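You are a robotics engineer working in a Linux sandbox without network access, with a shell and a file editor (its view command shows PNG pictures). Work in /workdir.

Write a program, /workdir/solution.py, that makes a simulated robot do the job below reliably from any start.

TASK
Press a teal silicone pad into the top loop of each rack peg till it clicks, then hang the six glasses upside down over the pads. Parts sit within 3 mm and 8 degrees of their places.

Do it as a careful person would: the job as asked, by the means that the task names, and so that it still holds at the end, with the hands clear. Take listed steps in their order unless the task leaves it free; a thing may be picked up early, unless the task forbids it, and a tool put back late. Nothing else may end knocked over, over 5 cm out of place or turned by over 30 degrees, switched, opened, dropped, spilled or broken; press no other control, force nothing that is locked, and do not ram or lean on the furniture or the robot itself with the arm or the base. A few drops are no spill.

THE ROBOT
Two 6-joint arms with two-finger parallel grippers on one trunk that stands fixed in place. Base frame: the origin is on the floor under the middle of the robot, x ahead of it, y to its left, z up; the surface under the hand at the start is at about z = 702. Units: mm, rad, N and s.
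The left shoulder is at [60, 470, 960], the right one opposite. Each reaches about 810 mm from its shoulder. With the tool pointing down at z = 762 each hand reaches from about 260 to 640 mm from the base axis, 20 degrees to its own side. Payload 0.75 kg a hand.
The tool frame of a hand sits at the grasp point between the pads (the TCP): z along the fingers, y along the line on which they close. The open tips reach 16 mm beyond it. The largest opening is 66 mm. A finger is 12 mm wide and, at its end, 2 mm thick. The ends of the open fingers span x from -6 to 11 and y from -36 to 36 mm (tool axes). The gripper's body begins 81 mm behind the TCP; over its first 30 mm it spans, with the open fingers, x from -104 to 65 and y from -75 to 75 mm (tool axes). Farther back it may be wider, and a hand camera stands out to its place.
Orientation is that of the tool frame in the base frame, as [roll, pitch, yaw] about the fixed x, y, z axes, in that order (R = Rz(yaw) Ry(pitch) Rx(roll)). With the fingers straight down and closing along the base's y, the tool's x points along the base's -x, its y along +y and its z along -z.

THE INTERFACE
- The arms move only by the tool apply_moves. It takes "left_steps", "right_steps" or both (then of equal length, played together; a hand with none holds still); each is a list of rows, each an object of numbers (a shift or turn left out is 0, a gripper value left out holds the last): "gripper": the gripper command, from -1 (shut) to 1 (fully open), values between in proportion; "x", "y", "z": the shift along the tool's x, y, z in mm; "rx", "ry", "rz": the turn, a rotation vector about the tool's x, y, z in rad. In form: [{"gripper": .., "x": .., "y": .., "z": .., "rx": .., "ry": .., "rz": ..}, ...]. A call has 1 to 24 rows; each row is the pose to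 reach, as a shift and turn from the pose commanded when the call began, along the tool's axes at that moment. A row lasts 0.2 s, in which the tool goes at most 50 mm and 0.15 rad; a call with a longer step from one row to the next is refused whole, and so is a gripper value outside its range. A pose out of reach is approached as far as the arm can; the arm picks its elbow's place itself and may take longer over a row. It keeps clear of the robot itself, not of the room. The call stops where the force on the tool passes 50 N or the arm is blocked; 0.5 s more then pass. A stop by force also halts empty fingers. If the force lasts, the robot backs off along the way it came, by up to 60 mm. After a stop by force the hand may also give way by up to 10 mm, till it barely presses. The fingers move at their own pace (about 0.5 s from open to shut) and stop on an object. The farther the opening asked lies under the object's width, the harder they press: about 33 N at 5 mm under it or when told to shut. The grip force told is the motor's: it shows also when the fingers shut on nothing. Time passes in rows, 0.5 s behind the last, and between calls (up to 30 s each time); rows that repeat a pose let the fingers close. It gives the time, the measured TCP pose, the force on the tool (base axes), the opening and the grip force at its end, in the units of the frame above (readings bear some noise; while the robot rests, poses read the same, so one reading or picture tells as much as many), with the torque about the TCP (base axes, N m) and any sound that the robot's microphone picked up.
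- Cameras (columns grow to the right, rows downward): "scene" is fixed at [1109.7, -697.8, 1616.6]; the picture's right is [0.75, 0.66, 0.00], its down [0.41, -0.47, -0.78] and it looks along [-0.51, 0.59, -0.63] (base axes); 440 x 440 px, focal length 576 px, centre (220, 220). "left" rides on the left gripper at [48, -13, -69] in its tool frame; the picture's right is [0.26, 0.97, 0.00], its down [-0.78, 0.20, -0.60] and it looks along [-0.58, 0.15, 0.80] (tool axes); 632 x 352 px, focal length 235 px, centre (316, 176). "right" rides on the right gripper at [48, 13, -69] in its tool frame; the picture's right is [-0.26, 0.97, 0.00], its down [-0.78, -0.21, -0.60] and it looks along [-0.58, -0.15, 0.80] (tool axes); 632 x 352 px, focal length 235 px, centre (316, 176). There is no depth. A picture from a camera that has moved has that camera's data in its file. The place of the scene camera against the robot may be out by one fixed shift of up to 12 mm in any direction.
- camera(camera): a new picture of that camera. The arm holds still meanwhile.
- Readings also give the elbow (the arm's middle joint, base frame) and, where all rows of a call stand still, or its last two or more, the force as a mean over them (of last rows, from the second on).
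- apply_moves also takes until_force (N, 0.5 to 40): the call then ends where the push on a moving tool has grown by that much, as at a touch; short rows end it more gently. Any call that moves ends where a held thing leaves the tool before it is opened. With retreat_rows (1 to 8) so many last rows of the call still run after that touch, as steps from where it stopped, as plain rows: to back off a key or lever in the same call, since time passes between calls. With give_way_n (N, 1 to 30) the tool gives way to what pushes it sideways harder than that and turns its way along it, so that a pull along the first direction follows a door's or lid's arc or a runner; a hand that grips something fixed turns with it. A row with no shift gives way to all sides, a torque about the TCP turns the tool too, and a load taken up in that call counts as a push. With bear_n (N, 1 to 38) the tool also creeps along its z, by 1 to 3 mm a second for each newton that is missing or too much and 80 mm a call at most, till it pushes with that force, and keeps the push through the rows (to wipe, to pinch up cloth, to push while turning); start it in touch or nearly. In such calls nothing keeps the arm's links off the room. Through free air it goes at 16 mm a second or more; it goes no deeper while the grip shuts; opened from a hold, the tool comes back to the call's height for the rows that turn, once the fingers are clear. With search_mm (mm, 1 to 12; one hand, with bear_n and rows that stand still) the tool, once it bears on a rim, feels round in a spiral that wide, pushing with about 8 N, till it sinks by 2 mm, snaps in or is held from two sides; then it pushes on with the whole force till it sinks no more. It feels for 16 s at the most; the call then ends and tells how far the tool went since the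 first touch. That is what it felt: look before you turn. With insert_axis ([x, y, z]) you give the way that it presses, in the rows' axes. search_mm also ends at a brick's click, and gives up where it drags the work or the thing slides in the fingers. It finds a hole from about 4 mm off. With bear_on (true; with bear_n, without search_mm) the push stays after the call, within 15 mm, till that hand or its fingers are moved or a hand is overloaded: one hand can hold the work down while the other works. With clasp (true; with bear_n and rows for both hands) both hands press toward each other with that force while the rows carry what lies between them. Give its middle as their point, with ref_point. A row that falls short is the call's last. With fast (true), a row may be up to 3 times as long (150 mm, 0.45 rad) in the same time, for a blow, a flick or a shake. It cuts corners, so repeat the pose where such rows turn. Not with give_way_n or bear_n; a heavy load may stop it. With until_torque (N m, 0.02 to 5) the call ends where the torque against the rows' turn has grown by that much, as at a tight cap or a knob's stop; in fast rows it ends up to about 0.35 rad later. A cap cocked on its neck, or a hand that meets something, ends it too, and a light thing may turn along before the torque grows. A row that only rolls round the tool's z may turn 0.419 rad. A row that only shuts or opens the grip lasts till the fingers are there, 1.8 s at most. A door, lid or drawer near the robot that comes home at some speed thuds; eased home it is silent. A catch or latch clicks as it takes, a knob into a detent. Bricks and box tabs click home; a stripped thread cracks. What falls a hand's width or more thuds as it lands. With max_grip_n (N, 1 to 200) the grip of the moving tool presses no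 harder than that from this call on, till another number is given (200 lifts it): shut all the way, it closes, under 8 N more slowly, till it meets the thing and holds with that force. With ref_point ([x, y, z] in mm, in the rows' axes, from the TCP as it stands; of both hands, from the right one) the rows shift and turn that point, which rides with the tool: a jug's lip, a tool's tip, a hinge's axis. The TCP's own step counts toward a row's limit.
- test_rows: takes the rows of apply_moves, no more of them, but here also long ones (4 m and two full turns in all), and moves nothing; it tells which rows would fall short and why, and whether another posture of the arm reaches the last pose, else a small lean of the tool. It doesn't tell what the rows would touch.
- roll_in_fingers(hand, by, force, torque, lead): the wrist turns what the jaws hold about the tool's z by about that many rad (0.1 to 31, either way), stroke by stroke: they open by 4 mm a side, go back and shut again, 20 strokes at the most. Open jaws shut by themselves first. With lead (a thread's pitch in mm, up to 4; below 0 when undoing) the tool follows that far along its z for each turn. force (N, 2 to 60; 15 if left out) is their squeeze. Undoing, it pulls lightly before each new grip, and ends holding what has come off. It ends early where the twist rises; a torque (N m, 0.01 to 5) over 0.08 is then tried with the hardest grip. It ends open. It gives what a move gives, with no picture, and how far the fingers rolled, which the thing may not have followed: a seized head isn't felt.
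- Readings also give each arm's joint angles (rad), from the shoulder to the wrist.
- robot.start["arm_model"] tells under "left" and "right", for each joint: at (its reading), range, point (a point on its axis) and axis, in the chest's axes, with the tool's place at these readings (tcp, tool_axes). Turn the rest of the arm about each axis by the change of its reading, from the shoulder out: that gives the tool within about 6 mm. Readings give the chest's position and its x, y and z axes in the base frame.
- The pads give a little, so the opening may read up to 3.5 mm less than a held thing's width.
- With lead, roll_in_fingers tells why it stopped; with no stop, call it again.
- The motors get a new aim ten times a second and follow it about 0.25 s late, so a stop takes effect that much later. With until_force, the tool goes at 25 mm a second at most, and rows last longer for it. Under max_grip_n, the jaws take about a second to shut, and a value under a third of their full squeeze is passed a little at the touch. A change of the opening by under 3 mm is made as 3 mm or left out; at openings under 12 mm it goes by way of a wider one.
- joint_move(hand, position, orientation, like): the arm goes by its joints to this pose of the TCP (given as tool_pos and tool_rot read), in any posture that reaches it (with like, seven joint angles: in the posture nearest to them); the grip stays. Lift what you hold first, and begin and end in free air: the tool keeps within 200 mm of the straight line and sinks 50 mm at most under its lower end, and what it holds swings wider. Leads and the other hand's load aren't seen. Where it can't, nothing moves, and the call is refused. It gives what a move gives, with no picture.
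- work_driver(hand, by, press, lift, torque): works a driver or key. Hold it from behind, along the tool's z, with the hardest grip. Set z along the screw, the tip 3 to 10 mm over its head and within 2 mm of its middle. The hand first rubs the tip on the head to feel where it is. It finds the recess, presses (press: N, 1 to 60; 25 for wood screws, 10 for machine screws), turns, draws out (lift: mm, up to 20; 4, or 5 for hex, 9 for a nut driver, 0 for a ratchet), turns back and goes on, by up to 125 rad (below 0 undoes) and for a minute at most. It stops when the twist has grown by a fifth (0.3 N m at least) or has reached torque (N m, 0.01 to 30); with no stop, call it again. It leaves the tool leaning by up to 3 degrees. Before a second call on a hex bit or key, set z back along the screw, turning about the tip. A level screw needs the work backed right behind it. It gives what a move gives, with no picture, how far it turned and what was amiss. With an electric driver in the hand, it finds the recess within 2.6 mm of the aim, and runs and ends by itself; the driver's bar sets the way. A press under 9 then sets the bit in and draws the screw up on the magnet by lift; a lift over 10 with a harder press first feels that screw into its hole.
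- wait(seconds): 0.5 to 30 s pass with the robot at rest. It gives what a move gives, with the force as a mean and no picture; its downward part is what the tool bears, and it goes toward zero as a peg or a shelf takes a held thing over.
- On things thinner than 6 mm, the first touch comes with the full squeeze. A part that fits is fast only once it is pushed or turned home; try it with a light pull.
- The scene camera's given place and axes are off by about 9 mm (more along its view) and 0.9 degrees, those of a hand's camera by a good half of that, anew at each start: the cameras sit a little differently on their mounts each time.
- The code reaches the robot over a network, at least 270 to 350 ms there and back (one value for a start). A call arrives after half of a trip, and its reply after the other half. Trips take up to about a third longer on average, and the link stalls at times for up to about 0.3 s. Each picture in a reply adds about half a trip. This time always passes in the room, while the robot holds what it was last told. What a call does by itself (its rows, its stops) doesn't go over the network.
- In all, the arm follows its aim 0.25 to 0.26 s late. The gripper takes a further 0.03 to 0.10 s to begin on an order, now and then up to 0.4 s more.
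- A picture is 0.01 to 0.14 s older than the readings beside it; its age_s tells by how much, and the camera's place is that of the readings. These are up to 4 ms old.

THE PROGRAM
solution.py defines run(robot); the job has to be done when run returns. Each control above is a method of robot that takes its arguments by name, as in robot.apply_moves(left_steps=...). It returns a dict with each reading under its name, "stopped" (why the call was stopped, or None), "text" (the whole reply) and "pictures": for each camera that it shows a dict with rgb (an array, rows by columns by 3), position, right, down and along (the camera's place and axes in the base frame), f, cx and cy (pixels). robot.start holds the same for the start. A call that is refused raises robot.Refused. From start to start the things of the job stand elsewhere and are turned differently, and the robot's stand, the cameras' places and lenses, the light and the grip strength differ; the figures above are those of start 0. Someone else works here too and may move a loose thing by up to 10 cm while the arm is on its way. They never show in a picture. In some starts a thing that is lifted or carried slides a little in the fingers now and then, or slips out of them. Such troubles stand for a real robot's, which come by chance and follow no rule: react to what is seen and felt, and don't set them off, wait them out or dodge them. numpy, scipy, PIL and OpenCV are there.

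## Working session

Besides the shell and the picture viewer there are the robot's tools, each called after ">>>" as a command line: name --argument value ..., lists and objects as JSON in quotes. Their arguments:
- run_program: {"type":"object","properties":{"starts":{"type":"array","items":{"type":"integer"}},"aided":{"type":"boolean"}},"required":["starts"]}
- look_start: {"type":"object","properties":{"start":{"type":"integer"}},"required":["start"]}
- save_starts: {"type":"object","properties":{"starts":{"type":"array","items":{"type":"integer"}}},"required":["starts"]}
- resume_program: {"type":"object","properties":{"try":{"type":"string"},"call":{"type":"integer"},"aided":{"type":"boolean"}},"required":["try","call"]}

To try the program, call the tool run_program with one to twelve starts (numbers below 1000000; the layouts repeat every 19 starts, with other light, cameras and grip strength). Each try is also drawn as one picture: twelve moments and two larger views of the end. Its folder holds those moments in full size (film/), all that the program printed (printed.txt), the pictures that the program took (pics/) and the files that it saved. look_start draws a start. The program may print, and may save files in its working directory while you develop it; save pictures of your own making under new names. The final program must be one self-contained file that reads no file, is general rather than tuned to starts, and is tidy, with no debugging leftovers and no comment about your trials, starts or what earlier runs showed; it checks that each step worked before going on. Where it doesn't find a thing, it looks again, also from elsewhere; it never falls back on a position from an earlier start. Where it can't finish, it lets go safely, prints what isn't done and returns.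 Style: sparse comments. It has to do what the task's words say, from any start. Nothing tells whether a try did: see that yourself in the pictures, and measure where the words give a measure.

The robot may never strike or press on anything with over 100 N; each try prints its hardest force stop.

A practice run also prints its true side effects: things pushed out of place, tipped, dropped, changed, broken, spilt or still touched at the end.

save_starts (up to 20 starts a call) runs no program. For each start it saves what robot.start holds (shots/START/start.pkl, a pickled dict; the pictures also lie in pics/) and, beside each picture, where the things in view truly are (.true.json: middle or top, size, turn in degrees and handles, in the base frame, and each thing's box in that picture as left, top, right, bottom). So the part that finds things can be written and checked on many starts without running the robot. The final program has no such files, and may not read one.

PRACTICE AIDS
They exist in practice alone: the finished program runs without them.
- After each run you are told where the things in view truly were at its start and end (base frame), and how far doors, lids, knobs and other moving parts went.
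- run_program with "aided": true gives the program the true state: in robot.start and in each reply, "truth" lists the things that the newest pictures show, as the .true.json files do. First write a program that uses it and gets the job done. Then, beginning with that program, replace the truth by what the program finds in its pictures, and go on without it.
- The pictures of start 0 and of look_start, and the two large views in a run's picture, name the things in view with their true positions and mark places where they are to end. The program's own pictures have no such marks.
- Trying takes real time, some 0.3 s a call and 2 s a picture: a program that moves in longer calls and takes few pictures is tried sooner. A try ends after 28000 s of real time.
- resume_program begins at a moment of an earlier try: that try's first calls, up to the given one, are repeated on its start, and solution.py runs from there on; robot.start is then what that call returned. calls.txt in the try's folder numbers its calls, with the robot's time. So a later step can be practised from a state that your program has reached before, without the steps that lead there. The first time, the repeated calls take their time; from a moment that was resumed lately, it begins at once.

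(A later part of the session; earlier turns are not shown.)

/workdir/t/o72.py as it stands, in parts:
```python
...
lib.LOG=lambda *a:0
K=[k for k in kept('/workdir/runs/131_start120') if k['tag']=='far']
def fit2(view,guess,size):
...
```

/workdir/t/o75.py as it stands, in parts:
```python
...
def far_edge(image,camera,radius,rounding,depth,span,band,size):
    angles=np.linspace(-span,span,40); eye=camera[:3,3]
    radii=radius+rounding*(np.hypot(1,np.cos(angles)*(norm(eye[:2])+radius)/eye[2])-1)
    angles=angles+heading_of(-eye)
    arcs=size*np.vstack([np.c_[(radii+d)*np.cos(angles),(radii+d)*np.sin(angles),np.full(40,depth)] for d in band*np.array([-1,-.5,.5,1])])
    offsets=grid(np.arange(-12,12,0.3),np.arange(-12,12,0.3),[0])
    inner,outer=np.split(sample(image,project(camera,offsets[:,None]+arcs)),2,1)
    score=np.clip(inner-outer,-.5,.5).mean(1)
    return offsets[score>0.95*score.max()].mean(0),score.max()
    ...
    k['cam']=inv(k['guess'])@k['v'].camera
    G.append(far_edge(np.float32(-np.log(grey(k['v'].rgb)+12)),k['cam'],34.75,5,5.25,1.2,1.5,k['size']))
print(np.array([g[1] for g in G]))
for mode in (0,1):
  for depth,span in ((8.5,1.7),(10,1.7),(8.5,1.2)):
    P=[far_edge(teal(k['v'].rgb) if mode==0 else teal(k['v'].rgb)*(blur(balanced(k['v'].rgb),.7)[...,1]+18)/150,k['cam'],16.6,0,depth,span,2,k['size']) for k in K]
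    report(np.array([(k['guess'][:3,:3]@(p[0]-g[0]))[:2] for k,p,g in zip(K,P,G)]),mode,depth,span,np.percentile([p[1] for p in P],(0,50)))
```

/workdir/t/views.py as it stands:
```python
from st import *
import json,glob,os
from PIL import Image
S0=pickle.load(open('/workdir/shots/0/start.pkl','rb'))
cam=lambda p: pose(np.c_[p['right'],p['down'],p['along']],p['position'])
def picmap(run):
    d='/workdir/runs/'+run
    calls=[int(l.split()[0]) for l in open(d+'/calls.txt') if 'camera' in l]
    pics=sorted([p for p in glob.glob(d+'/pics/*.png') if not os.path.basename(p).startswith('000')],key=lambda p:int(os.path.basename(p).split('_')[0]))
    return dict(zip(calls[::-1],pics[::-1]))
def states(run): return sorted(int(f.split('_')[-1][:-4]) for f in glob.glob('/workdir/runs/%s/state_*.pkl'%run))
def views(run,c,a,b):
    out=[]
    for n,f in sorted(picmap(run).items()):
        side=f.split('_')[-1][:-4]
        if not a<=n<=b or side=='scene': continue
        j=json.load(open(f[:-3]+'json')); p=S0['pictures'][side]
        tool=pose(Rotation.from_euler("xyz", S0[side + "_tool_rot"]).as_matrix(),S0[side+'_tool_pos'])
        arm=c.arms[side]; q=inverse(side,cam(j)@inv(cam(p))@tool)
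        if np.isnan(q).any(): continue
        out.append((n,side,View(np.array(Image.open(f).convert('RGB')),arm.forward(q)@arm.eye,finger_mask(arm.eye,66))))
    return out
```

```bash
cd /workdir/t && sed -i "s/if k\['tag'\]=='far'\]/if k['tag']=='far' and k['back']>20]/" o72.py && sed -i 's/np.clip(inner-outer,-.5,.5)/(inner-outer)/; s/((8.5,1.7),(10,1.7),(8.5,1.2))/((7.5,1.7),(7.5,1.2))/' o75.py && python o75.py 2>/dev/null; sed 's/34.75,5,5.25,1.2,1.5/34.75,0,3,1.2,1.5/; s/depth,span,2,/depth,span,1.5,/' o75.py > o76.py; python o76.py 2>/dev/null
```

```text
[1.08 0.95 0.94 0.97 0.88 0.49 0.77 0.77 1.01 1.02 0.86 1.04 1.01 0.85 0.38 0.63 0.68 0.97 0.91 0.77 0.4  0.48 0.58 0.44 0.86 0.69 0.97 0.72 0.98 0.78]
0 7.5 1.7 [0.23 0.31] offs [-0.4 -0.3  0.5 -0.8 -0.3 -1.2 -4.2 -0.4  2.8  0.1  0.6 -0.5] bias [ 1.36 -1.23 -2.16] rms [ nan 3.36 1.42 1.34] 7.1
0 7.5 1.2 [0.23 0.32] offs [-0.4 -0.2  0.5 -0.8 -0.3 -1.1 -4.1 -0.4  2.7  0.1  0.5 -0.4] bias [ 1.41 -1.19 -2.26] rms [ nan 3.38 1.42 1.38] 7.1
1 7.5 1.7 [0.26 0.32] offs [-0.5 -0.2  0.5 -0.8 -0.3 -1.2 -4.1 -0.5  2.8  0.1  0.7 -0.4] bias [ 1.7  -0.92 -1.71] rms [ nan 3.38 1.42 1.36] 7.2
1 7.5 1.2 [0.26 0.33] offs [-0.5 -0.2  0.4 -0.8 -0.3 -1.1 -4.1 -0.4  2.8  0.1  0.7 -0.3] bias [ 1.72 -0.94 -1.87] rms [ nan 3.37 1.41 1.35] 7.1
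[1.09 0.99 0.95 1.   0.91 0.5  0.77 0.78 0.99 1.05 0.88 1.05 1.01 0.86 0.36 0.58 0.68 0.98 0.9  0.79 0.35 0.52 0.58 0.44 0.85 0.68 0.97 0.72 0.96 0.76]
0 7.5 1.7 [0.18 0.25] offs [-0.4 -0.2  0.5 -0.7 -0.2 -1.1 -4.1 -0.3  3.   0.1  0.6 -0.4] bias [ 0.81 -1.66 -2.23] rms [ nan 3.68 1.49 1.47] 8.5
0 7.5 1.2 [0.18 0.26] offs [-0.5 -0.2  0.4 -0.8 -0.3 -1.1 -4.1 -0.3  3.   0.1  0.5 -0.4] bias [ 0.89 -1.64 -2.32] rms [ nan 3.69 1.49 1.49] 8.5
1 7.5 1.7 [0.21 0.26] offs [-0.5 -0.2  0.4 -0.7 -0.3 -1.1 -4.1 -0.5  3.1  0.1  0.6 -0.2] bias [ 1.18 -1.33 -1.77] rms [ nan 3.69 1.48 1.47] 8.5
1 7.5 1.2 [0.2  0.27] offs [-0.6 -0.1  0.4 -0.8 -0.4 -1.1 -4.  -0.4  3.1  0.1  0.6 -0.2] bias [ 1.2  -1.34 -1.9 ] rms [ nan 3.72 1.49 1.47] 8.6
```

```bash
cd /workdir && ls && wc -l src/*.py && cat src/z_run.py && cat t/o75.py
```

```text
F
G
L
P
S
__pycache__
ba0.py
ba1.py
ba2.py
ba3.py
build.py
debug.py
dev.py
ed.py
fing.py
kin.py
lib.py
mont.py
pics
plot.py
rack.py
runs
shots
solution.py
src
src_050
src_058
src_067
src_094
src_100
src_115
src_125
src_130
star.py
start0
t
t1.py
t2.py
t3.py
tab.py
tmp
tru.py
v1.png
zoom.py
   132 src/a_geometry.py
   200 src/b_arm.py
   129 src/c_image.py
   191 src/d_rack.py
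    65 src/e_pad.py
   174 src/f_glass.py
    49 src/g_room.py
   272 src/h_cell.py
   230 src/i_pads.py
   162 src/j_slide.py
   297 src/k_glasses.py
    73 src/l_fallen.py
   110 src/z_run.py
  2084 total
# ---- The job

def hang_next_glass(cell, failures):
    free = [peg for peg in PEG_ORDER if peg not in cell.hung]
    if not free:
        cell.regrips = 0
        return all(inspect_peg(cell, peg) for peg in PEG_ORDER) and not cell.regrips
    if cell.right.glass is None:
        if failures and inspect_peg(cell, free[0]):  # a glass that slipped may have fallen onto its peg
            return False
        fetch_glass(cell, failures)
    if cell.right.glass is not None:
        hang_glass(cell, free[0])
    return False


def fetch_glass(cell, failures):
    """Gets a glass into the right hand, or else a step nearer to that."""
    if cell.glasses:
        arm = take_glass(cell, np.argsort(nearest(cell.glasses, SHOULDER["left"]))[failures % len(cell.glasses)])
        if arm is cell.left and angle_between(arm.tool[:3, 2], -Z) < 24 * DEG:
            hand_over(cell)
        else:
            set_aside(cell, arm)
    elif failures and cell.fallen:
        retrieve_glass(cell, cell.fallen.pop(failures % len(cell.fallen)))
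    else:
        raise Failed("a glass wasn't found")


def empty_hands(cell, keep_glass=False):
    for arm in cell.arms.values():
        if arm.width < 1.2:
            arm.pad = arm.glass = None
        if arm.pad is not None or arm.glass is not None and not (keep_glass and arm.holds_foot):
            set_aside(cell, arm)


def recover(cell):
    near = cell.arms[cell.at_work or "right"].tool[:3, 3]
    empty_hands(cell, keep_glass=True)
    with suppress(Failed):
        cell.seek_rack()
    if cell.right.glass is None:
        cell.survey(near=near)


def persist(cell, step):
    """Repeats a step till it reports the end. After a failure the table is looked over anew."""
    failures = 0
    for _ in range(40):
        SAVE(cell, step.__name__)
        try:
            if failures:
                recover(cell)
            if step(cell, failures):
                return
            failures = 0
        except Failed as reason:
            LOG('FAILED', reason)
            failures += 1
            if failures > 6:
                raise
    raise Failed("the work doesn't come to an end")


def fill_rack(cell, views):
    cell.survey(views)
    for step in (clear_way, bring_rack, fit_next_pad, hang_next_glass):
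        persist(cell, step)


def park(cell):
    for arm in cell.arms.values():
        cell.travel(arm, rest_pose(arm))


def succeeds(stage, *arguments):
    try:
        stage(*arguments)
    except Failed as reason:
        print("Broke off a step:", reason)
        return False
    return True


def work(cell):
    """The rack is drawn near to be filled. Things that it hems in there can be got at once it is back in its place."""
    first_views, cell.home = cell.calibrate(), cell.rack
    LOG(gauge(cell))
    for views in (first_views, []):
        filled = succeeds(fill_rack, cell, views)
        persist(cell, return_rack)
        if filled:
            break


def run(robot):
    cell = Cell(robot)
    succeeds(work, cell)
    succeeds(park, cell)
    LOG('END', np.array(list(cell.hung.values())))
    FINAL()
    missing = {"pads aren't in": 6 - len(cell.padded), "glasses aren't hung": 6 - len(cell.hung),
               "glasses may hang off the middle of their pads": sum(off > 3 for off in cell.hung.values())}
    for what, count in missing.items():
        if count:
            print(f"Not done: {count} {what}")
    if cell.home is not None and apart(cell.home, cell.rack) > 47:
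        print("Not done: the rack isn't back in its place")
from o73 import *
def far_edge(image,camera,radius,rounding,depth,span,band,size):
    angles=np.linspace(-span,span,40); eye=camera[:3,3]
    radii=radius+rounding*(np.hypot(1,np.cos(angles)*(norm(eye[:2])+radius)/eye[2])-1)
    angles=angles+heading_of(-eye)
    arcs=size*np.vstack([np.c_[(radii+d)*np.cos(angles),(radii+d)*np.sin(angles),np.full(40,depth)] for d in band*np.array([-1,-.5,.5,1])])
    offsets=grid(np.arange(-12,12,0.3),np.arange(-12,12,0.3),[0])
    inner,outer=np.split(sample(image,project(camera,offsets[:,None]+arcs)),2,1)
    score=(inner-outer).mean(1)
    return offsets[score>0.95*score.max()].mean(0),score.max()
K[:]=[k for k in K]
G=[]
for k in K:
    k['cam']=inv(k['guess'])@k['v'].camera
    G.append(far_edge(np.float32(-np.log(grey(k['v'].rgb)+12)),k['cam'],34.75,5,5.25,1.2,1.5,k['size']))
print(np.array([g[1] for g in G]))
for mode in (0,1):
  for depth,span in ((7.5,1.7),(7.5,1.2)):
    P=[far_edge(teal(k['v'].rgb) if mode==0 else teal(k['v'].rgb)*(blur(balanced(k['v'].rgb),.7)[...,1]+18)/150,k['cam'],16.6,0,depth,span,2,k['size']) for k in K]
    report(np.array([(k['guess'][:3,:3]@(p[0]-g[0]))[:2] for k,p,g in zip(K,P,G)]),mode,depth,span,np.percentile([p[1] for p in P],(0,50)))
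```

```bash
cd /workdir && cat src/k_glasses.py
```

```text
# ---- Handling glasses. They are wider than the fingertips open, so the left hand takes them by the wall, and the
# right hand by the foot, slantwise and deep between its fingers, where these stand farther apart.

PEG_ORDER = (2, 5, 1, 4, 0, 3)
PINCH_HEIGHT = 94.0
FIRM_HOLD = shift([-20.5, 0, -35]) @ turn(1, -30 * DEG) @ shift(-19 * Z)
SLIM_HOLD = shift([-19.4, 0, -32]) @ turn(1, -25 * DEG) @ shift(-11 * Z)  # fits between two hung glasses


def rim_grips(cell, spot):
    """Tool poses that pinch an upright glass's wall, and how far each of them leans along it, camera up."""
    spin, lean, flip = grid(SPINS[::2], np.array([0, 18, 30, 40, 50, 60]) * DEG, [np.pi / 2, -np.pi / 2]).T
    wall = shift(spot) @ turn(2, spin) @ shift(cell.size * np.array([39.6, 0, PINCH_HEIGHT])) @ turn(1, np.pi + 0.07)
    inset = np.c_[np.full(len(lean), -1.5), 0 * lean, 6 * np.sin(lean) - 4]
    return wall @ turn(2, flip) @ turn(1, lean) @ shift(inset), lean


def find_rim(cell, arm, spot, least):
    """Where a hand's camera sees a glass stand, near a spot, or None."""
    view = arm.look()
    found = spot_glasses([view], spot - 110, spot + 110, cell.table, cell.size, 0.75, 0)
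    LOG('  rim', spot, [(f[0] - spot, round(float(f[1]), 2)) for f in found[:2]])
    KEEP('rim', view=view, guess=shift(spot), size=cell.size, table=cell.table)
    return next((other for other, score in found if score > least and nearest(other, cell.glasses) > 50), None)


def go_over_glass(cell, spot):
    """Brings a hand over a glass. Returns its arm and the tool pose that pinches the glass's wall."""
    tools, lean = rim_grips(cell, spot)
    for arm in (cell.left, cell.right):
        grip = cell.choose_low(arm, tools, 30, 50 * lean)
        if grip is not None:
            LOG('glass', spot, arm.side, 'lean', angle_between(grip[:3, 2], -Z) / DEG)
            cell.travel(arm, shift(60 * Z) @ grip, width=OPEN)
            return arm, grip
    raise Failed("a glass stands where no hand can get at it")


def take_glass(cell, index):
    """Lifts a glass by its wall. Returns the arm that holds it."""
    spot = cell.glasses.pop(index)
    for _ in range(3):
        arm, grip = go_over_glass(cell, spot)
        seen = find_rim(cell, arm, spot, 0.27)
        if seen is None:
            raise Failed("a glass isn't where it was seen")
        moved, spot = seen - spot, seen
        if norm(moved) < 12:
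            break
    else:
        raise Failed("a glass isn't made out")
    grip = shift(moved) @ grip
    TRUE('embossed', spot + 52 * Z)
    with arm.dip():
        for height in (32, 1.5):
            arm.line(shift(height * Z) @ grip, speed=50, width=30)
            seen = find_rim(cell, arm, spot, 0.2)
            if seen is not None and norm(seen - spot) > 8:
                raise Failed("a glass has moved")
        arm.settle(grip, (2.5, 1.2, 2))
        arm.glass = inv(arm.tool) @ shift(spot)
        arm.glass[1, 3] = place(inv(grip), spot)[1]
        arm.grip(0)
    LOG('  pinch', arm.width)
    if arm.width < 1.2:
        raise Failed("a glass wasn't gripped")
    return arm


def plan_handover(cell, held):
    """Where the left hand offers the glass, level under its fingers and low, and how the right hand comes at it."""
    left, right, pinch = cell.left, cell.right, heading_of(inv(held)[:3, 3])
    spins = pinch + np.array([-96, -84, 84, 96]) * DEG
    x, y, heading, dip, spin = grid([280, 320, 370], [0, 60, 120], range(60, 121, 10), [-15, 0, 15], spins).T
    for up in (170, 205, 250, 320, 400):
        offers = pose(aim(heading * DEG, dip * DEG, np.pi - pinch), np.c_[x, y, np.full(len(x), cell.table + up)])
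        poses = [(right, offers @ turn(2, spin) @ shift(-back * Z) @ inv(FIRM_HOLD)) for back in (0, 50, 100)]
        poses.append((left, offers @ inv(held)))
        ease = np.min([arm.leeway(tools) for arm, tools in poses], 0)
        twisted = np.nan_to_num(np.abs(right.inverse(poses[0][1])[:, [3, 5]]).sum(1))
        order = np.argsort(0.03 * twisted - np.minimum(ease, 0.45))[:(ease > 0.3).sum()]
        for some in np.array_split(order, 8):
            room = np.min([cell.room(arm, tools[some]) for arm, tools in poses], 0)
            for best in some[room > 35]:
                LOG('handover', x[best], y[best], up, heading[best], dip[best], ease[best], left.inverse(poses[3][1][best]), right.inverse(poses[0][1][best]))
                return offers[best], spin[best]
    raise Failed("there is no room to hand a glass over")


def find_foot(cell, arm, glass):
    """Comes at a glass's foot along its axis, looking as it goes. Returns the glass's pose."""
    views = []
    for back in (100, 70, 35):
        arm.line(glass @ shift(-back * Z) @ inv(FIRM_HOLD), speed=60)
        views.append(arm.look())
        KEEP('offer', view=views[-1], guess=glass, size=cell.size)
        for share in (back / 90, 0.35):
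            spread = share * np.array([0.06, 0.06, 0.001, 3, 3, 3])
            glass, quality = fit_glass(views, glass, spread, cell.size, pivot=PINCH_HEIGHT)
        LOG('  foot', back, untwist(inv(arm.tool @ FIRM_HOLD @ shift(back * Z)) @ glass) * [57, 57, 57, 1, 1, 1], quality)
        if quality < 0.36:
            raise Failed("a glass's foot isn't made out")
    return glass


def grip_foot(arm, glass, hold):
    for back in (16, 0):
        tool = glass @ shift(-back * Z) @ inv(hold)
        arm.line(tool, speed=30)
        arm.settle(tool, (1.6, 1, 1.6 + back / 8), hold)
    LOG('  at', untwist(inv(arm.tool @ hold) @ glass) * [57, 57, 57, 1, 1, 1])
    if not 55 < arm.grip(0) < OPEN - 0.8:
        LOG('  width', arm.width)
        arm.release(OPEN)
        raise Failed(f"the {arm.side} hand doesn't get hold of a glass")
    LOG('  gripw', arm.width)
    arm.glass = hold


def hand_over(cell):
    left, right = cell.left, cell.right
    offer, spin = plan_handover(cell, left.glass)
    cell.travel(left, offer @ inv(left.glass))
    LOG('  offered', left.width)
    glass, cell.at_work = left.tool @ left.glass @ turn(2, spin), None
    cell.travel(right, glass @ shift(-100 * Z) @ inv(FIRM_HOLD), width=OPEN)
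    with right.dip(-glass[:3, 2]):
        grip_foot(right, find_foot(cell, right, glass), FIRM_HOLD)
        left.release(34)
    cell.at_work = left.side
    LOG('  taken', right.width)
    if right.width < 50:
        raise Failed("a glass has slipped between the hands")


def check_glass(cell, view):
    arm = cell.right
    seen, quality = fit_glass([view], arm.tool @ arm.glass, (0.015, 0.04, 0.001, 2, 0.3, 1), cell.size)
    LOG('  held', untwist(inv(arm.tool @ min((FIRM_HOLD, SLIM_HOLD), key=lambda h: abs(h - arm.glass)[2, 3])) @ seen) * [57, 57, 57, 1, 1, 1], quality, arm.width)
    KEEP('ingrip', view=view, guess=arm.tool @ arm.glass, size=cell.size, spread=(0.015, 0.04, 0.001, 2, 0.3, 1))
    if arm.width < 50:
        raise Failed("a glass has left the right hand")
    arm.glass = inv(arm.tool) @ seen
    return seen


def stance(cell, peg, hold):
    """How a glass hangs, in the rack's frame: turned so that this hold keeps off the handle and other glasses."""
    arm, turns = cell.right, SPINS / 4
    places = cell.hanging(peg) @ turn(2, np.pi * (LOOPS[peg, 0] > 0) + turns)
    tools = cell.rack @ places @ inv(hold)
    margin = place(cell.rack, cell.size * RACK_POINTS + 4 * np.sign(LOOPS[peg, 0]) * X)
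    room = cell.room(arm, tools, points=np.vstack([cell.obstacles(arm, but=peg), margin]))
    best = cell.choose(arm, tools, room, 8 * np.abs(turns) - 5 * np.clip(room, -5, 10), least=-5, plenty=10)
    if best is None:
        raise Failed("a peg is out of reach")
    LOG('stance', peg, turns[best] / DEG, room[best], arm.leeway(tools[best]))
    return places[best]


def go_over_peg(cell, hanging, hold):
    LOG('hang', np.argmin(norm((LOOPS - hanging[:3, 3])[:, :2])))
    cell.travel(cell.right, cell.rack @ shift(120 * Z) @ hanging @ inv(hold), OPEN)


@contextmanager
def under_handle(cell, peg):
    """Takes the fingers down past the rack's handle, a little outward, and afterwards back up the same way."""
    arm, (x, y, _) = cell.right, LOOPS[peg]
    with arm.dip():
        for tool in shift(grid([9 * np.sign(x)], [0.035 * y], [-32, -78]) @ cell.rack[:3, :3].T) @ arm.tool:
            arm.line(tool, speed=55)
            if arm.tool[2, 3] > tool[2, 3] + 8:
                raise Failed("the hand is held up on its way down to a peg")
        try:
            yield
        finally:
            arm.line(tool)


def drawn_back(tool, up):
    """Above a pose at a peg and back along the fingers: straight above it, they would catch on the rack's handle."""
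    return shift(up * Z) @ tool @ shift(-8 * Z)


def let_go_at(cell, peg, glass):
    arm = cell.right
    arm.rise(3, speed=20)
    arm.settle(shift(1.8 * Z) @ glass @ inv(arm.glass), (0.6, 0.6, 1), arm.glass)
    LOG('  drop', (inv(glass) @ arm.tool @ arm.glass)[:3, 3], cell.drift[:2])
    cell.hung[peg] = np.inf
    arm.release(OPEN)
    arm.line(drawn_back(arm.tool, 8), speed=40)


def set_on_pad(cell, peg, goal):
    """Lowers the held glass onto a pad, and lets go of it right over that. Returns the pose that it should have."""
    arm = cell.right
    arm.lower(goal @ inv(arm.glass))
    LOG('  down', (arm.tool @ arm.glass)[:3, 3] - goal[:3, 3], (arm.forward(arm.goal) @ arm.glass)[2, 3] - goal[2, 3], arm.force)
    view = arm.look()
    glass = check_glass(cell, view)
    off = pad_under(view, glass, cell.size)
    CHECK(peg, glass, off)
    arm.relax()
    if norm((glass - goal)[:3, 3]) > 10:
        raise Failed("a glass doesn't come to rest on its pad")
    goal = goal if off is None else pose(goal, glass[:3, 3] + off)
    let_go_at(cell, peg, goal)
    return goal


def straighten_glass(cell, peg, view, goal):
    """Sets a glass straight that hangs tilted on its peg. Tells whether there was one."""
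    arm, (glass, quality) = cell.right, fit_tilted_glass(view, goal, cell.size)
    LOG('  tilted', untwist(inv(goal) @ glass) * [57, 57, 57, 1, 1, 1], quality)
    if quality < 0.37:
        return False
    turns, points = SPINS[28:45], cell.obstacles(arm, but=peg)
    ways = np.array([glass @ shift(-37 * Z), glass, goal])[:, None] @ turn(2, turns)
    room = np.min([cell.room(arm, stage @ inv(SLIM_HOLD), points=points) for stage in ways], 0)
    if room.max() < -8:
        raise Failed("a glass hangs tilted where the hand can't get at it")
    _, glass, goal = ways[:, np.argmax(np.minimum(room, 5) - np.abs(turns))]
    for share in (1, 0.5):
        arm.line(glass @ shift(-37 * Z) @ inv(SLIM_HOLD), speed=60)
        view = arm.look()
        glass, quality = fit_glass([view], glass, share * np.array([0.05, 0.05, 0.001, 3, 3, 3]), cell.size)
        LOG('  tilted', untwist(inv(goal) @ glass) * [57, 57, 57, 1, 1, 1], quality, room.max())
    if quality < 0.4:
        return False
    cell.regrips += 1
    grip_foot(arm, glass, SLIM_HOLD)
    cell.hung.pop(peg, None)
    arm.line(*np.array([glass, goal]) @ shift(-9 * Z) @ inv(SLIM_HOLD), speed=50)
    set_on_pad(cell, peg, goal)
    return True


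def centre_glass(cell, peg, glass, limits):
    """Takes a peg's glass up again and again till it is no farther off its pad than the limit.
    Returns the pose that it should have."""
    arm, regripped = cell.right, False
    for limit in limits + (np.inf,):
        arm.line(drawn_back(glass @ inv(SLIM_HOLD), 30), speed=60)
        view = arm.look()
        KEEP('hung', view=view, guess=glass, size=cell.size, spread=(0.02, 0.02, 0.001, 2, 2, 2))
        seen, quality = fit_hung_glass(view, glass, cell.size)
        off = pad_under(view, seen, cell.size) if quality > 0.35 else None
        LOG('  hung', seen[:3, 3] - glass[:3, 3], seen[:2, 2] / DEG, quality, 'off', None if off is None else off @ seen[:3, :2])
        CHECK(peg, seen, off)
        if off is None and straighten_glass(cell, peg, view, glass):
            continue
        if off is None and peg in cell.hung:
            raise Failed("a hung glass isn't made out")
        if off is None:
            break
        if regripped:
            cell.drift = np.clip(cell.drift + 0.4 * np.clip(off @ seen[:3, :3], -3, 3), -2.2, 2.2)
        cell.hung[peg], glass = norm(off), pose(glass, seen[:3, 3] + off)
        if norm(off) < limit:
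            break
        cell.regrips, regripped = cell.regrips + 1, True
        grip_foot(arm, seen, SLIM_HOLD)
        del cell.hung[peg]
        check_glass(cell, arm.look())
        let_go_at(cell, peg, glass @ shift(cell.drift))
    return glass


def hang_glass(cell, peg):
    """Hangs the glass in the right hand over a pad."""
    arm, firm, slim = cell.right, stance(cell, peg, FIRM_HOLD), stance(cell, peg, SLIM_HOLD)
    for _ in range(3):
        go_over_peg(cell, firm, arm.glass)
        held, view = arm.glass, arm.look()
        check_glass(cell, view)
        TRUE('embossed', place(arm.tool @ arm.glass, 52 * Z), angle_between((arm.tool @ arm.glass)[:3, 2], Z) / DEG)
        if norm((arm.glass - held)[:3, 3]) < 2.5:
            break
    goal = cell.sight_rack(arm, view) @ firm
    with under_handle(cell, peg):
        arm.line(drawn_back(goal @ inv(arm.glass), 4), speed=70)
        goal = set_on_pad(cell, peg, goal)
        goal = centre_glass(cell, peg, goal @ inv(firm) @ slim, (1.5, 1.5, 1.7, 1.9, 2.1))
    LOG('  nudged', (goal - cell.rack @ slim)[:2, 3])
    if norm((goal - cell.rack @ slim)[:2, 3]) > 4:
        cell.seek_rack()


def inspect_peg(cell, peg):
    """Centres the glass on a peg if need be. Tells whether there is one."""
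    hanging = stance(cell, peg, SLIM_HOLD)
    go_over_peg(cell, hanging, SLIM_HOLD)
    with under_handle(cell, peg):
        centre_glass(cell, peg, cell.rack @ hanging, (2.1, 2.0, 2.2, 2.5))
    return peg in cell.hung
```

```bash
cd /workdir && cat src/a_geometry.py src/b_arm.py src/c_image.py
```

```text
import itertools
from collections import namedtuple
from contextlib import contextmanager, suppress

import cv2
import numpy as np
from scipy import ndimage
from scipy.optimize import least_squares
from scipy.spatial import cKDTree
from scipy.spatial.transform import Rotation

DEG = np.pi / 180
SPINS = np.arange(-180, 180, 5) * DEG
X, Y, Z = np.eye(3)
SIDES = ("left", "right")


class Failed(Exception):
    pass


# ---- Geometry

def norm(v):
    return np.linalg.norm(v, axis=-1)


def unit(v):
    return np.asarray(v) / (norm(v)[..., None] + 1e-12)


def pose(rot=np.eye(3), at=(0, 0, 0)):
    rot, at = np.asarray(rot), np.asarray(at)
    out = np.zeros(np.broadcast_shapes(rot.shape[:-2], at.shape[:-1]) + (4, 4))
    out[..., :3, :3], out[..., :3, 3], out[..., 3, 3] = rot[..., :3, :3], at, 1
    return out


def shift(by):
    return pose(at=by)


def turn(axis, angle):
    out = np.zeros(np.shape(angle) + (4, 4))
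    i, j = (axis + 1) % 3, (axis + 2) % 3
    out[..., axis, axis] = out[..., 3, 3] = 1
    out[..., i, i] = out[..., j, j] = np.cos(angle)
    out[..., j, i], out[..., i, j] = np.sin(angle), -np.sin(angle)
    return out


def inv(frame):
    back = np.swapaxes(frame[..., :3, :3], -1, -2)
    return pose(back, -(back @ frame[..., :3, 3:])[..., 0])


def scaled(frame, factor):
    return pose(frame, factor * frame[..., :3, 3])


def place(frame, points):
    points = np.asarray(points, float)
    moved = points @ np.swapaxes(frame[..., :3, :3], -1, -2)
    return moved + (frame[..., :3, 3] if points.ndim == 1 else frame[..., None, :3, 3])


def twist(step):
    return pose(Rotation.from_rotvec(step[..., :3]).as_matrix(), step[..., 3:6])


def untwist(frame):
    return np.concatenate([Rotation.from_matrix(frame[..., :3, :3]).as_rotvec(), frame[..., :3, 3]], -1)


def blend(a, b, share):
    return a @ twist(np.multiply.outer(share, untwist(inv(a) @ b)))


def aim(heading, dip, roll=0.0):
    """The tool points along heading, dip below the level; at roll 0 its camera is underneath."""
    return turn(2, heading) @ turn(1, np.pi / 2 + dip) @ turn(2, roll)


def frame_along(axis, at):
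    side = unit(np.cross(Y if abs(axis[1]) < 0.9 else X, axis))
    return pose(np.c_[side, np.cross(axis, side), axis], at)


def heading_of(v):
    return np.arctan2(v[..., 1], v[..., 0])


def angle_between(a, b):
    return np.arccos(np.clip((unit(a) * unit(b)).sum(-1), -1, 1))


def ring(radius, height, count):
    t = np.arange(count) * 2 * np.pi / count
    return np.c_[radius * np.cos(t), radius * np.sin(t), np.full(count, height)]


def grid(*axes):
    return np.stack(np.meshgrid(*axes, indexing="ij"), -1).reshape(-1, len(axes)).astype(float)


# ---- Kinematics

SHOULDER = {"left": np.array([60.0, 470, 960]), "right": np.array([60.0, -470, 960])}
MIRROR = {"left": -1, "right": 1}
UPPER_ARM, FOREARM, HAND = np.array([59.55, 0, 300]), 300.0, 199.7
LOWEST = np.array([-3.05, -1.815, 0.3, -3.05, 0.2, -3.05])
HIGHEST = np.array([3.05, 1.22, 3.1, 3.05, 2.199, 3.05])


def links(side, q):
    """Frames of the elbow, the wrist and the tool."""
    s, q = MIRROR[side], np.moveaxis(q, -1, 0)
    elbow = shift(SHOULDER[side]) @ turn(2, s * q[0]) @ turn(1, q[1]) @ shift(UPPER_ARM)
    wrist = elbow @ turn(1, q[2]) @ shift(FOREARM * Z)
    return elbow, wrist, wrist @ turn(2, s * q[3]) @ turn(1, q[4]) @ turn(2, s * q[5]) @ shift(HAND * Z)


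def inverse(side, tool):
    """Joint angles with the elbow up; NaN out of reach."""
    s, upper, crook = MIRROR[side], norm(UPPER_ARM), np.arctan2(UPPER_ARM[0], UPPER_ARM[2])
    w = tool[..., :3, 3] - HAND * tool[..., :3, 2] - SHOULDER[side]
    cos = (norm(w) ** 2 - upper ** 2 - FOREARM ** 2) / (2 * upper * FOREARM)
    bend = np.arccos(np.where(np.abs(cos) <= 1, cos, np.nan))
    lift = np.arctan2(norm(w[..., :2]), w[..., 2]) - np.arctan2(FOREARM * np.sin(bend), upper + FOREARM * cos)
    m = inv(turn(2, heading_of(w)) @ turn(1, lift + bend)) @ tool
    return np.stack([s * heading_of(w), lift - crook, bend + crook, s * np.arctan2(m[..., 1, 2], m[..., 0, 2]),
                     np.arccos(np.clip(m[..., 2, 2], -1, 1)), s * np.arctan2(m[..., 2, 1], -m[..., 2, 0])], -1)
# ---- Arms

OPEN = 66.0
TIP = np.array([2.8, 0, 16])
STIFFNESS = np.array([43, 265, 227, 78, 37, 10.4]) * 1e3
MOST_GIVE = np.array([0.2, 0.08, 0.06, 0.08, 0.1, 0.05])


def nominal_eye(side):
    s = -MIRROR[side]
    u, _, v = np.linalg.svd([[0.256 * s, -0.7757, -0.5768], [0.967, 0.2054 * s, 0.1528 * s], [0, -0.5968, 0.8025]])
    return pose(u @ v, [48, -13.1 * s, -69.6 - 0.8 * s])


def stride(before, after):
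    """The length of a step, or of one that takes as long as its turn."""
    step = untwist(inv(before) @ after)
    return np.maximum(norm(step[..., 3:]), 340 * norm(step[..., :3]))


class Arm:
    """Moves in true coordinates: it allows for its mount, its joints' zero errors, their sag and their sticking."""

    def __init__(self, robot, side):
        self.robot, self.side = robot, side
        self.zero, self.mount, self.eye = np.zeros(6), np.eye(4), nominal_eye(side)
        self.lean, self.heard = np.zeros(6), ""
        self.pad = self.glass = None  # the pose of what it holds, in the tool's frame
        self.read(robot.start)
        self.goal = self.q

    def read(self, reply):
        told = np.delete(reply[self.side + "_joint angles"], 2)
        tool = pose(Rotation.from_euler("xyz", reply[self.side + "_tool_rot"]).as_matrix(),
                    reply[self.side + "_tool_pos"])
        fine = inverse(self.side, pose(blend(tool, links(self.side, told)[2], 0.5), tool[:3, 3]))
        self.q = fine if np.abs(fine - told).max() < 0.02 else told
        self.width = reply[self.side + "_width"]
        self.force = np.array(reply[self.side + "_force"])
        self.stopped = reply.get("stopped")
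        self.heard += str(reply.get("heard", ""))

    def forward(self, q):
        return self.mount @ links(self.side, q + self.zero)[2]

    def inverse(self, tool):
        return inverse(self.side, inv(self.mount) @ tool) - self.zero

    @property
    def tool(self):
        return self.forward(self.q)

    @property
    def camera(self):
        return self.tool @ self.eye

    @property
    def holds_foot(self):
        return self.glass is not None and self.glass[2, 2] > 0

    def leeway(self, tools):
        """How far the joints stay from their limits at these poses; negative out of reach."""
        q = self.inverse(tools)
        return np.nan_to_num(np.minimum(q - LOWEST, HIGHEST - q).min(-1), nan=-1.0)

    def rates(self, q, point):
        """How a point of the tool moves with each joint."""
        return (place(self.forward(q + 1e-4 * np.eye(6)), point) - place(self.forward(q), point)) / 1e-4

    def friction(self, q):
        """By how much each joint sticks, and by how much it sags."""
        reach = norm((links(self.side, q)[1][:3, 3] - SHOULDER[self.side])[:2])
        play = np.array([5.5, max(0.027 * reach - 2, 3), 6.5, 1, 1, 4.5])
        return play * 0.8e-3, np.array([0, 0.027 * reach + 2, 13, 0, 0, 0]) * 1e-3

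    def follow(self, path, loaded=False, rest=2, width=None):
        """Plays joint angles as rows, counted from where the arm is or, if it is loaded, from its last goal."""
        path = list(path) + [path[-1]] * rest
        if not loaded:
            self.goal = self.q
        while path:
            origin = inv(links(self.side, self.goal + self.lean - self.friction(self.goal)[1])[2])
            poses = [np.eye(4)]
            while path and len(poses) < 24 and norm(untwist(poses[-1])[:3]) < 1.8:
                q = path.pop(0)
                play, sag = self.friction(q)
                self.lean, self.goal = np.clip(self.lean + play * (q - self.goal) / 0.002, -play, play), q
                last, new = poses[-1], origin @ links(self.side, q + self.lean - sag)[2]
                poses += [new] if stride(last, new) < 49 else [blend(last, new, 0.5), new]
            rows = [dict(zip(("rx", "ry", "rz", "x", "y", "z"), untwist(new).tolist())) for new in poses[1:]]
            if width is not None:
                rows[0]["gripper"] = float(2 * width / OPEN - 1)
            try:
                self.read(self.robot.apply_moves(**{self.side + "_steps": rows}))
            except self.robot.Refused as reason:
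                self.stopped = f"refused: {reason}"
            if self.stopped:
                self.goal = self.q
                raise Failed(f"the {self.side} arm was {self.stopped}")

    def pace(self, dense, speed):
        """Rows along a finely sampled joint path, eased at both ends; speed in mm/s."""
        if not np.abs(np.diff(dense, axis=0)).max() < 0.6:
            raise Failed(f"the {self.side} arm can't reach")
        tools = self.forward(dense)
        along = np.r_[0, np.cumsum(stride(tools[:-1], tools[1:]) + 1e-6)]
        for count in itertools.count(1):
            rate = np.minimum(np.minimum(np.arange(1, count + 1), np.arange(count, 0, -1)) / 3, 1)
            if rate.sum() * speed * 0.2 >= along[-1]:
                at = np.cumsum(rate) / rate.sum() * along[-1]
                return np.stack([np.interp(at, along, joint) for joint in dense.T], -1)

    def route(self, stops, speed):
        legs = [self.inverse(blend(a, b, np.linspace(0, 1, 16))) for a, b in zip(stops, stops[1:])]
        return self.pace(np.vstack(legs), speed)

    def line(self, *tools, speed=120, loaded=False, width=None):
        self.follow(self.route([self.forward(self.goal if loaded else self.q), *tools], speed), loaded, width=width)

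    def swing(self, tool):
        self.follow(self.pace(np.linspace(self.q, self.inverse(tool), 24), 200))

    def rise(self, by, speed=70):
        self.line(shift(by * Z) @ self.tool, speed=speed)

    @contextmanager
    def dip(self, way_out=Z):
        """Whatever happens meanwhile, the hand afterwards comes straight out again as far as it went in."""
        entry = self.tool
        try:
            yield
        finally:
            self.line(shift(max((entry - self.tool)[:3, 3] @ way_out, 0) * way_out) @ self.tool, speed=70)

    def settle(self, tool, within, part=shift(TIP)):
        """Brings a part of the tool to its place, within so much along its axes. The wrist, which sticks least,
        does the last bit."""
        target, ease = (tool @ part)[:3, 3], 1e-3 * np.array([0.25, 0.12, 0.2, 1, 1, 0.1])
        for slack in np.linspace(1, 2.2, 13):
            now = self.tool @ part
            miss = target - now[:3, 3]
            if norm(miss @ now[:3, :3] / within) < slack:
                break
            if norm(miss) > 4 or norm(untwist(inv(self.tool) @ tool)[:3]) > 1.5 * DEG:
                self.line(tool, speed=40)
            else:
                rates = self.rates(self.q, part[:3, 3]) * ease[:, None]
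                self.follow([self.q + ease * (rates @ np.linalg.solve(rates.T @ rates + 2e-4 * np.eye(3), miss))])
        LOG('    settle', round((slack - 1) * 10), miss @ now[:3, :3]) if slack > 1.65 else 0

    def lower(self, tool, beyond=16):
        """Goes down to a pose, and on till the load rests on something."""
        for depth in range(1, beyond, 2):
            self.line(shift(-depth * Z) @ tool, speed=15, loaded=True)
            if self.tool[2, 3] > tool[2, 3] - depth + 4:
                break

    def wound_up(self, q, force):
        """The goal at which the soft joints, held at these angles, make the fingertips exert this force."""
        return np.clip(q + self.rates(q, TIP) @ force / STIFFNESS, LOWEST, HIGHEST)

    def push(self, tool, force, speed=20):
        self.follow(self.pace(np.linspace(self.goal, self.wound_up(self.inverse(tool), force), 8), speed), True)

    def drag(self, tools, speed):
        """Leads a load along these poses, keeping ahead of it by as much as the soft joints give."""
        path = self.inverse(tools) + np.clip(self.goal - self.q, -MOST_GIVE, MOST_GIVE)
        self.follow(self.pace(np.vstack([self.goal, np.clip(path, LOWEST, HIGHEST)]), speed), True)
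        LOG('  lag', (self.tool - tools[-1])[:3, 3].round(), ((self.goal - self.q) * 1e3).round(), self.width, round(norm(self.force))) if VERBOSE else 0

    def outward(self, point):
        return unit((point - SHOULDER[self.side]) * [1, 1, 0])

    def heave(self, tool):
        """Moves a load that the shoulder can hold but hardly raise; rather than that, the hand goes farther out."""
        tools = shift(np.outer(range(30), self.outward(tool[:3, 3]))) @ tool
        for _ in range(5):
            raising = np.maximum(self.q[1] - self.inverse(tools)[:, 1], 0)
            self.drag(tools[[np.argmin(np.nan_to_num(raising, nan=1))]], 60)
            if self.tool[2, 3] > tool[2, 3] - 3:
                break

    def relax(self):
        with suppress(Failed):
            self.follow(self.pace(np.array([self.goal, self.q]), 100), True)

    def grip(self, width):
        self.follow([self.goal], True, 3, width)
        return self.width

    def release(self, width):
        self.pad = self.glass = None
        for _ in range(3):
            with suppress(Failed):
                if self.grip(width) > width - 0.7:
                    break

    def look(self):
        rgb = np.asarray(self.robot.camera(camera=self.side)["pictures"][self.side]["rgb"], np.uint8)
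        return View(rgb, self.camera, finger_mask(self.eye, self.width))
# ---- Pictures

FOCAL, CENTRE = 235.2, np.array([315.5, 175.5])
View = namedtuple("View", "rgb camera hidden")


def project(camera, points):
    local = place(inv(camera), points)
    return local[..., :2] / np.maximum(local[..., 2:], 1) * FOCAL + CENTRE


def rays(camera, pixels):
    flat = (np.asarray(pixels) - CENTRE) / FOCAL
    return unit(np.concatenate([flat, np.ones_like(flat[..., :1])], -1)) @ camera[:3, :3].T


def on_level(camera, pixels, height):
    ray = rays(camera, pixels)
    return camera[:3, 3] + ray * (height - camera[2, 3]) / np.minimum(ray[..., 2:], -1e-3)


def in_view(pixels, border=3):
    return (np.abs(pixels - CENTRE) < CENTRE - border).all(-1)


def sample(image, pixels):
    where = np.ascontiguousarray(pixels, np.float32).reshape(len(pixels), -1, 2)
    out = cv2.remap(image, where, None, cv2.INTER_LINEAR, borderMode=cv2.BORDER_REPLICATE)
    return out.reshape(pixels.shape[:-1] + image.shape[2:])


def blur(image, sigma):
    return cv2.GaussianBlur(image, (0, 0), sigma)


def grey(rgb):
    return rgb.astype(np.float32).mean(2)


def balanced(rgb):
    image = rgb.astype(np.float32)
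    some = image[::4, ::4].reshape(-1, 3)
    cast = np.median(some[some.sum(1) >= np.median(some.sum(1))], 0) + 1
    return image * np.clip(cast.mean() / cast, 0.8, 1.25)


def across(camera, points, tangents):
    """Pixels of points on curves, and the curves' normals in the picture."""
    pixels = project(camera, points)
    return pixels, unit(project(camera, points + 0.5 * tangents) - pixels)[..., ::-1] * [1, -1]


def peak_offset(before, peak, after):
    return 0.5 * (before - after) / np.minimum(before - 2 * peak + after, -1e-9)


def search(scorers, spread, count=1500):
    """Cross-entropy search about zero, one round for each scorer."""
    random = np.random.default_rng(0)
    mean, cov = np.zeros(len(spread)), spread if np.ndim(spread) == 2 else np.diag(np.square(spread))
    for score in scorers:
        tried = random.multivariate_normal(mean, cov, count)
        best = tried[np.argsort(-score(tried))[:count // 20]]
        mean, cov = best.mean(0), 1.4 * np.cov(best.T)
    return best[0]


# ---- The camera's place on the hand, from the fingers' edges

def finger_edges(width):
    points, tangents = [], []
    for s in (-1, 1):
        for start, way, steps in (((7.77, width / 2 + 1.97, 16), (-0.203, -0.437, 1), -np.linspace(2, 26, 12)),
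                                  ((7.77, width / 2, 16), (-9.8, 0, 0), np.linspace(0.15, 0.85, 6)),
                                  ((-2.03, width / 2, 16), (-0.362, 0.101, -1), np.linspace(2, 56, 18))):
            points.append((start + np.outer(steps, way)) * [1, s, 1])
            tangents.append(np.tile(unit(way) * [-s, -1, -s], (len(steps), 1)))
    return np.vstack(points), np.vstack(tangents)


def finger_mask(eye, width, grow=5):
    mask = np.zeros((352, 632), np.uint8)
    for s in (-1, 1):
        corners = [(x, s * y, 16 - t) for t in (0, 30, 60) for x in (7.8 + 0.203 * t, -2 - 0.362 * t)
                   for y in (width / 2 + 0.101 * t, width / 2 + 2 + 0.437 * t)]
        corners += [(x, s * (width / 2 + y), -60) for x in (-30, 15) for y in (8, 42)]
        cv2.fillConvexPoly(mask, cv2.convexHull(np.int32(np.clip(project(eye, corners), -3000, 3000))), 1)
    return cv2.dilate(mask, np.ones((2 * grow + 1,) * 2, np.uint8)) > 0


def rising_edges(image, pixels, normals, reach):
    steps, along = np.arange(-reach - 3, reach + 3.01, 0.5), normals[:, ::-1] * [1, -1]
    profile = np.mean([sample(image, (pixels + a * along)[:, None] + steps[:, None] * normals[:, None])
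                       for a in (-1.5, -0.5, 0.5, 1.5)], 0)
    rise, i = ndimage.gaussian_filter1d(profile, 2, axis=1, order=1, mode="nearest"), np.arange(len(pixels))
    j = np.argmax(rise[:, 6:-6] / (profile[:, 3:-9] + 15), 1) + 6
    for _ in range(3):
        j = np.clip(j + (rise[i, j + 1] > rise[i, j]) - (rise[i, j - 1] > rise[i, j]), 2, len(steps) - 3)
    a, b, c = rise[i, j - 1], rise[i, j], rise[i, j + 1]
    found = (b > 1.2) & (b >= a) & (b > c) & in_view(pixels, 5)
    return found, pixels + (steps[j] + 0.5 * np.clip(peak_offset(a, b, c), -1, 1))[:, None] * normals


def fit_eye(side, pictures, widths):
    nominal, spread = nominal_eye(side), np.array([0.012] * 3 + [5, 5, 6.5])
    views = [(grey(rgb), *finger_edges(width)) for rgb, width in zip(pictures, widths)]

    def contrast(steps, sigma):
        total = 0
        for image, points, tangents in views:
            soft = blur(np.log(np.minimum(image, 110) + 15), sigma * 0.6)
            pixels, out = project(nominal @ twist(steps), points), sigma * across(nominal, points, tangents)[1]
            total += np.clip(sample(soft, pixels + out) - sample(soft, pixels - out), -0.1, 0.6).mean(1)
        return total

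    def misfit(step, matches):
        gaps = [((project(nominal @ twist(step), points) - seen) * normals).sum(1) for points, seen, normals in matches]
        return np.concatenate(gaps + [0.4 * step / spread])

    step = search([lambda s, sigma=sigma: contrast(s, sigma) for sigma in (14, 10, 7, 5, 3.5, 2.5, 2)], spread, 2000)
    for reach in (8, 4, 2):
        matches = []
        for image, points, tangents in views:
            pixels, normals = across(nominal @ twist(step), points, tangents)
            found, seen = rising_edges(image, pixels, normals, reach)
            matches.append((points[found], seen[found], normals[found]))
        fit = least_squares(misfit, step, loss="soft_l1", f_scale=reach / 6, x_scale=spread, args=(matches,))
        step = fit.x
    return nominal @ twist(step), (np.abs(fit.fun[:-6]) < 0.5).sum() / sum(len(view[1]) for view in views)
```

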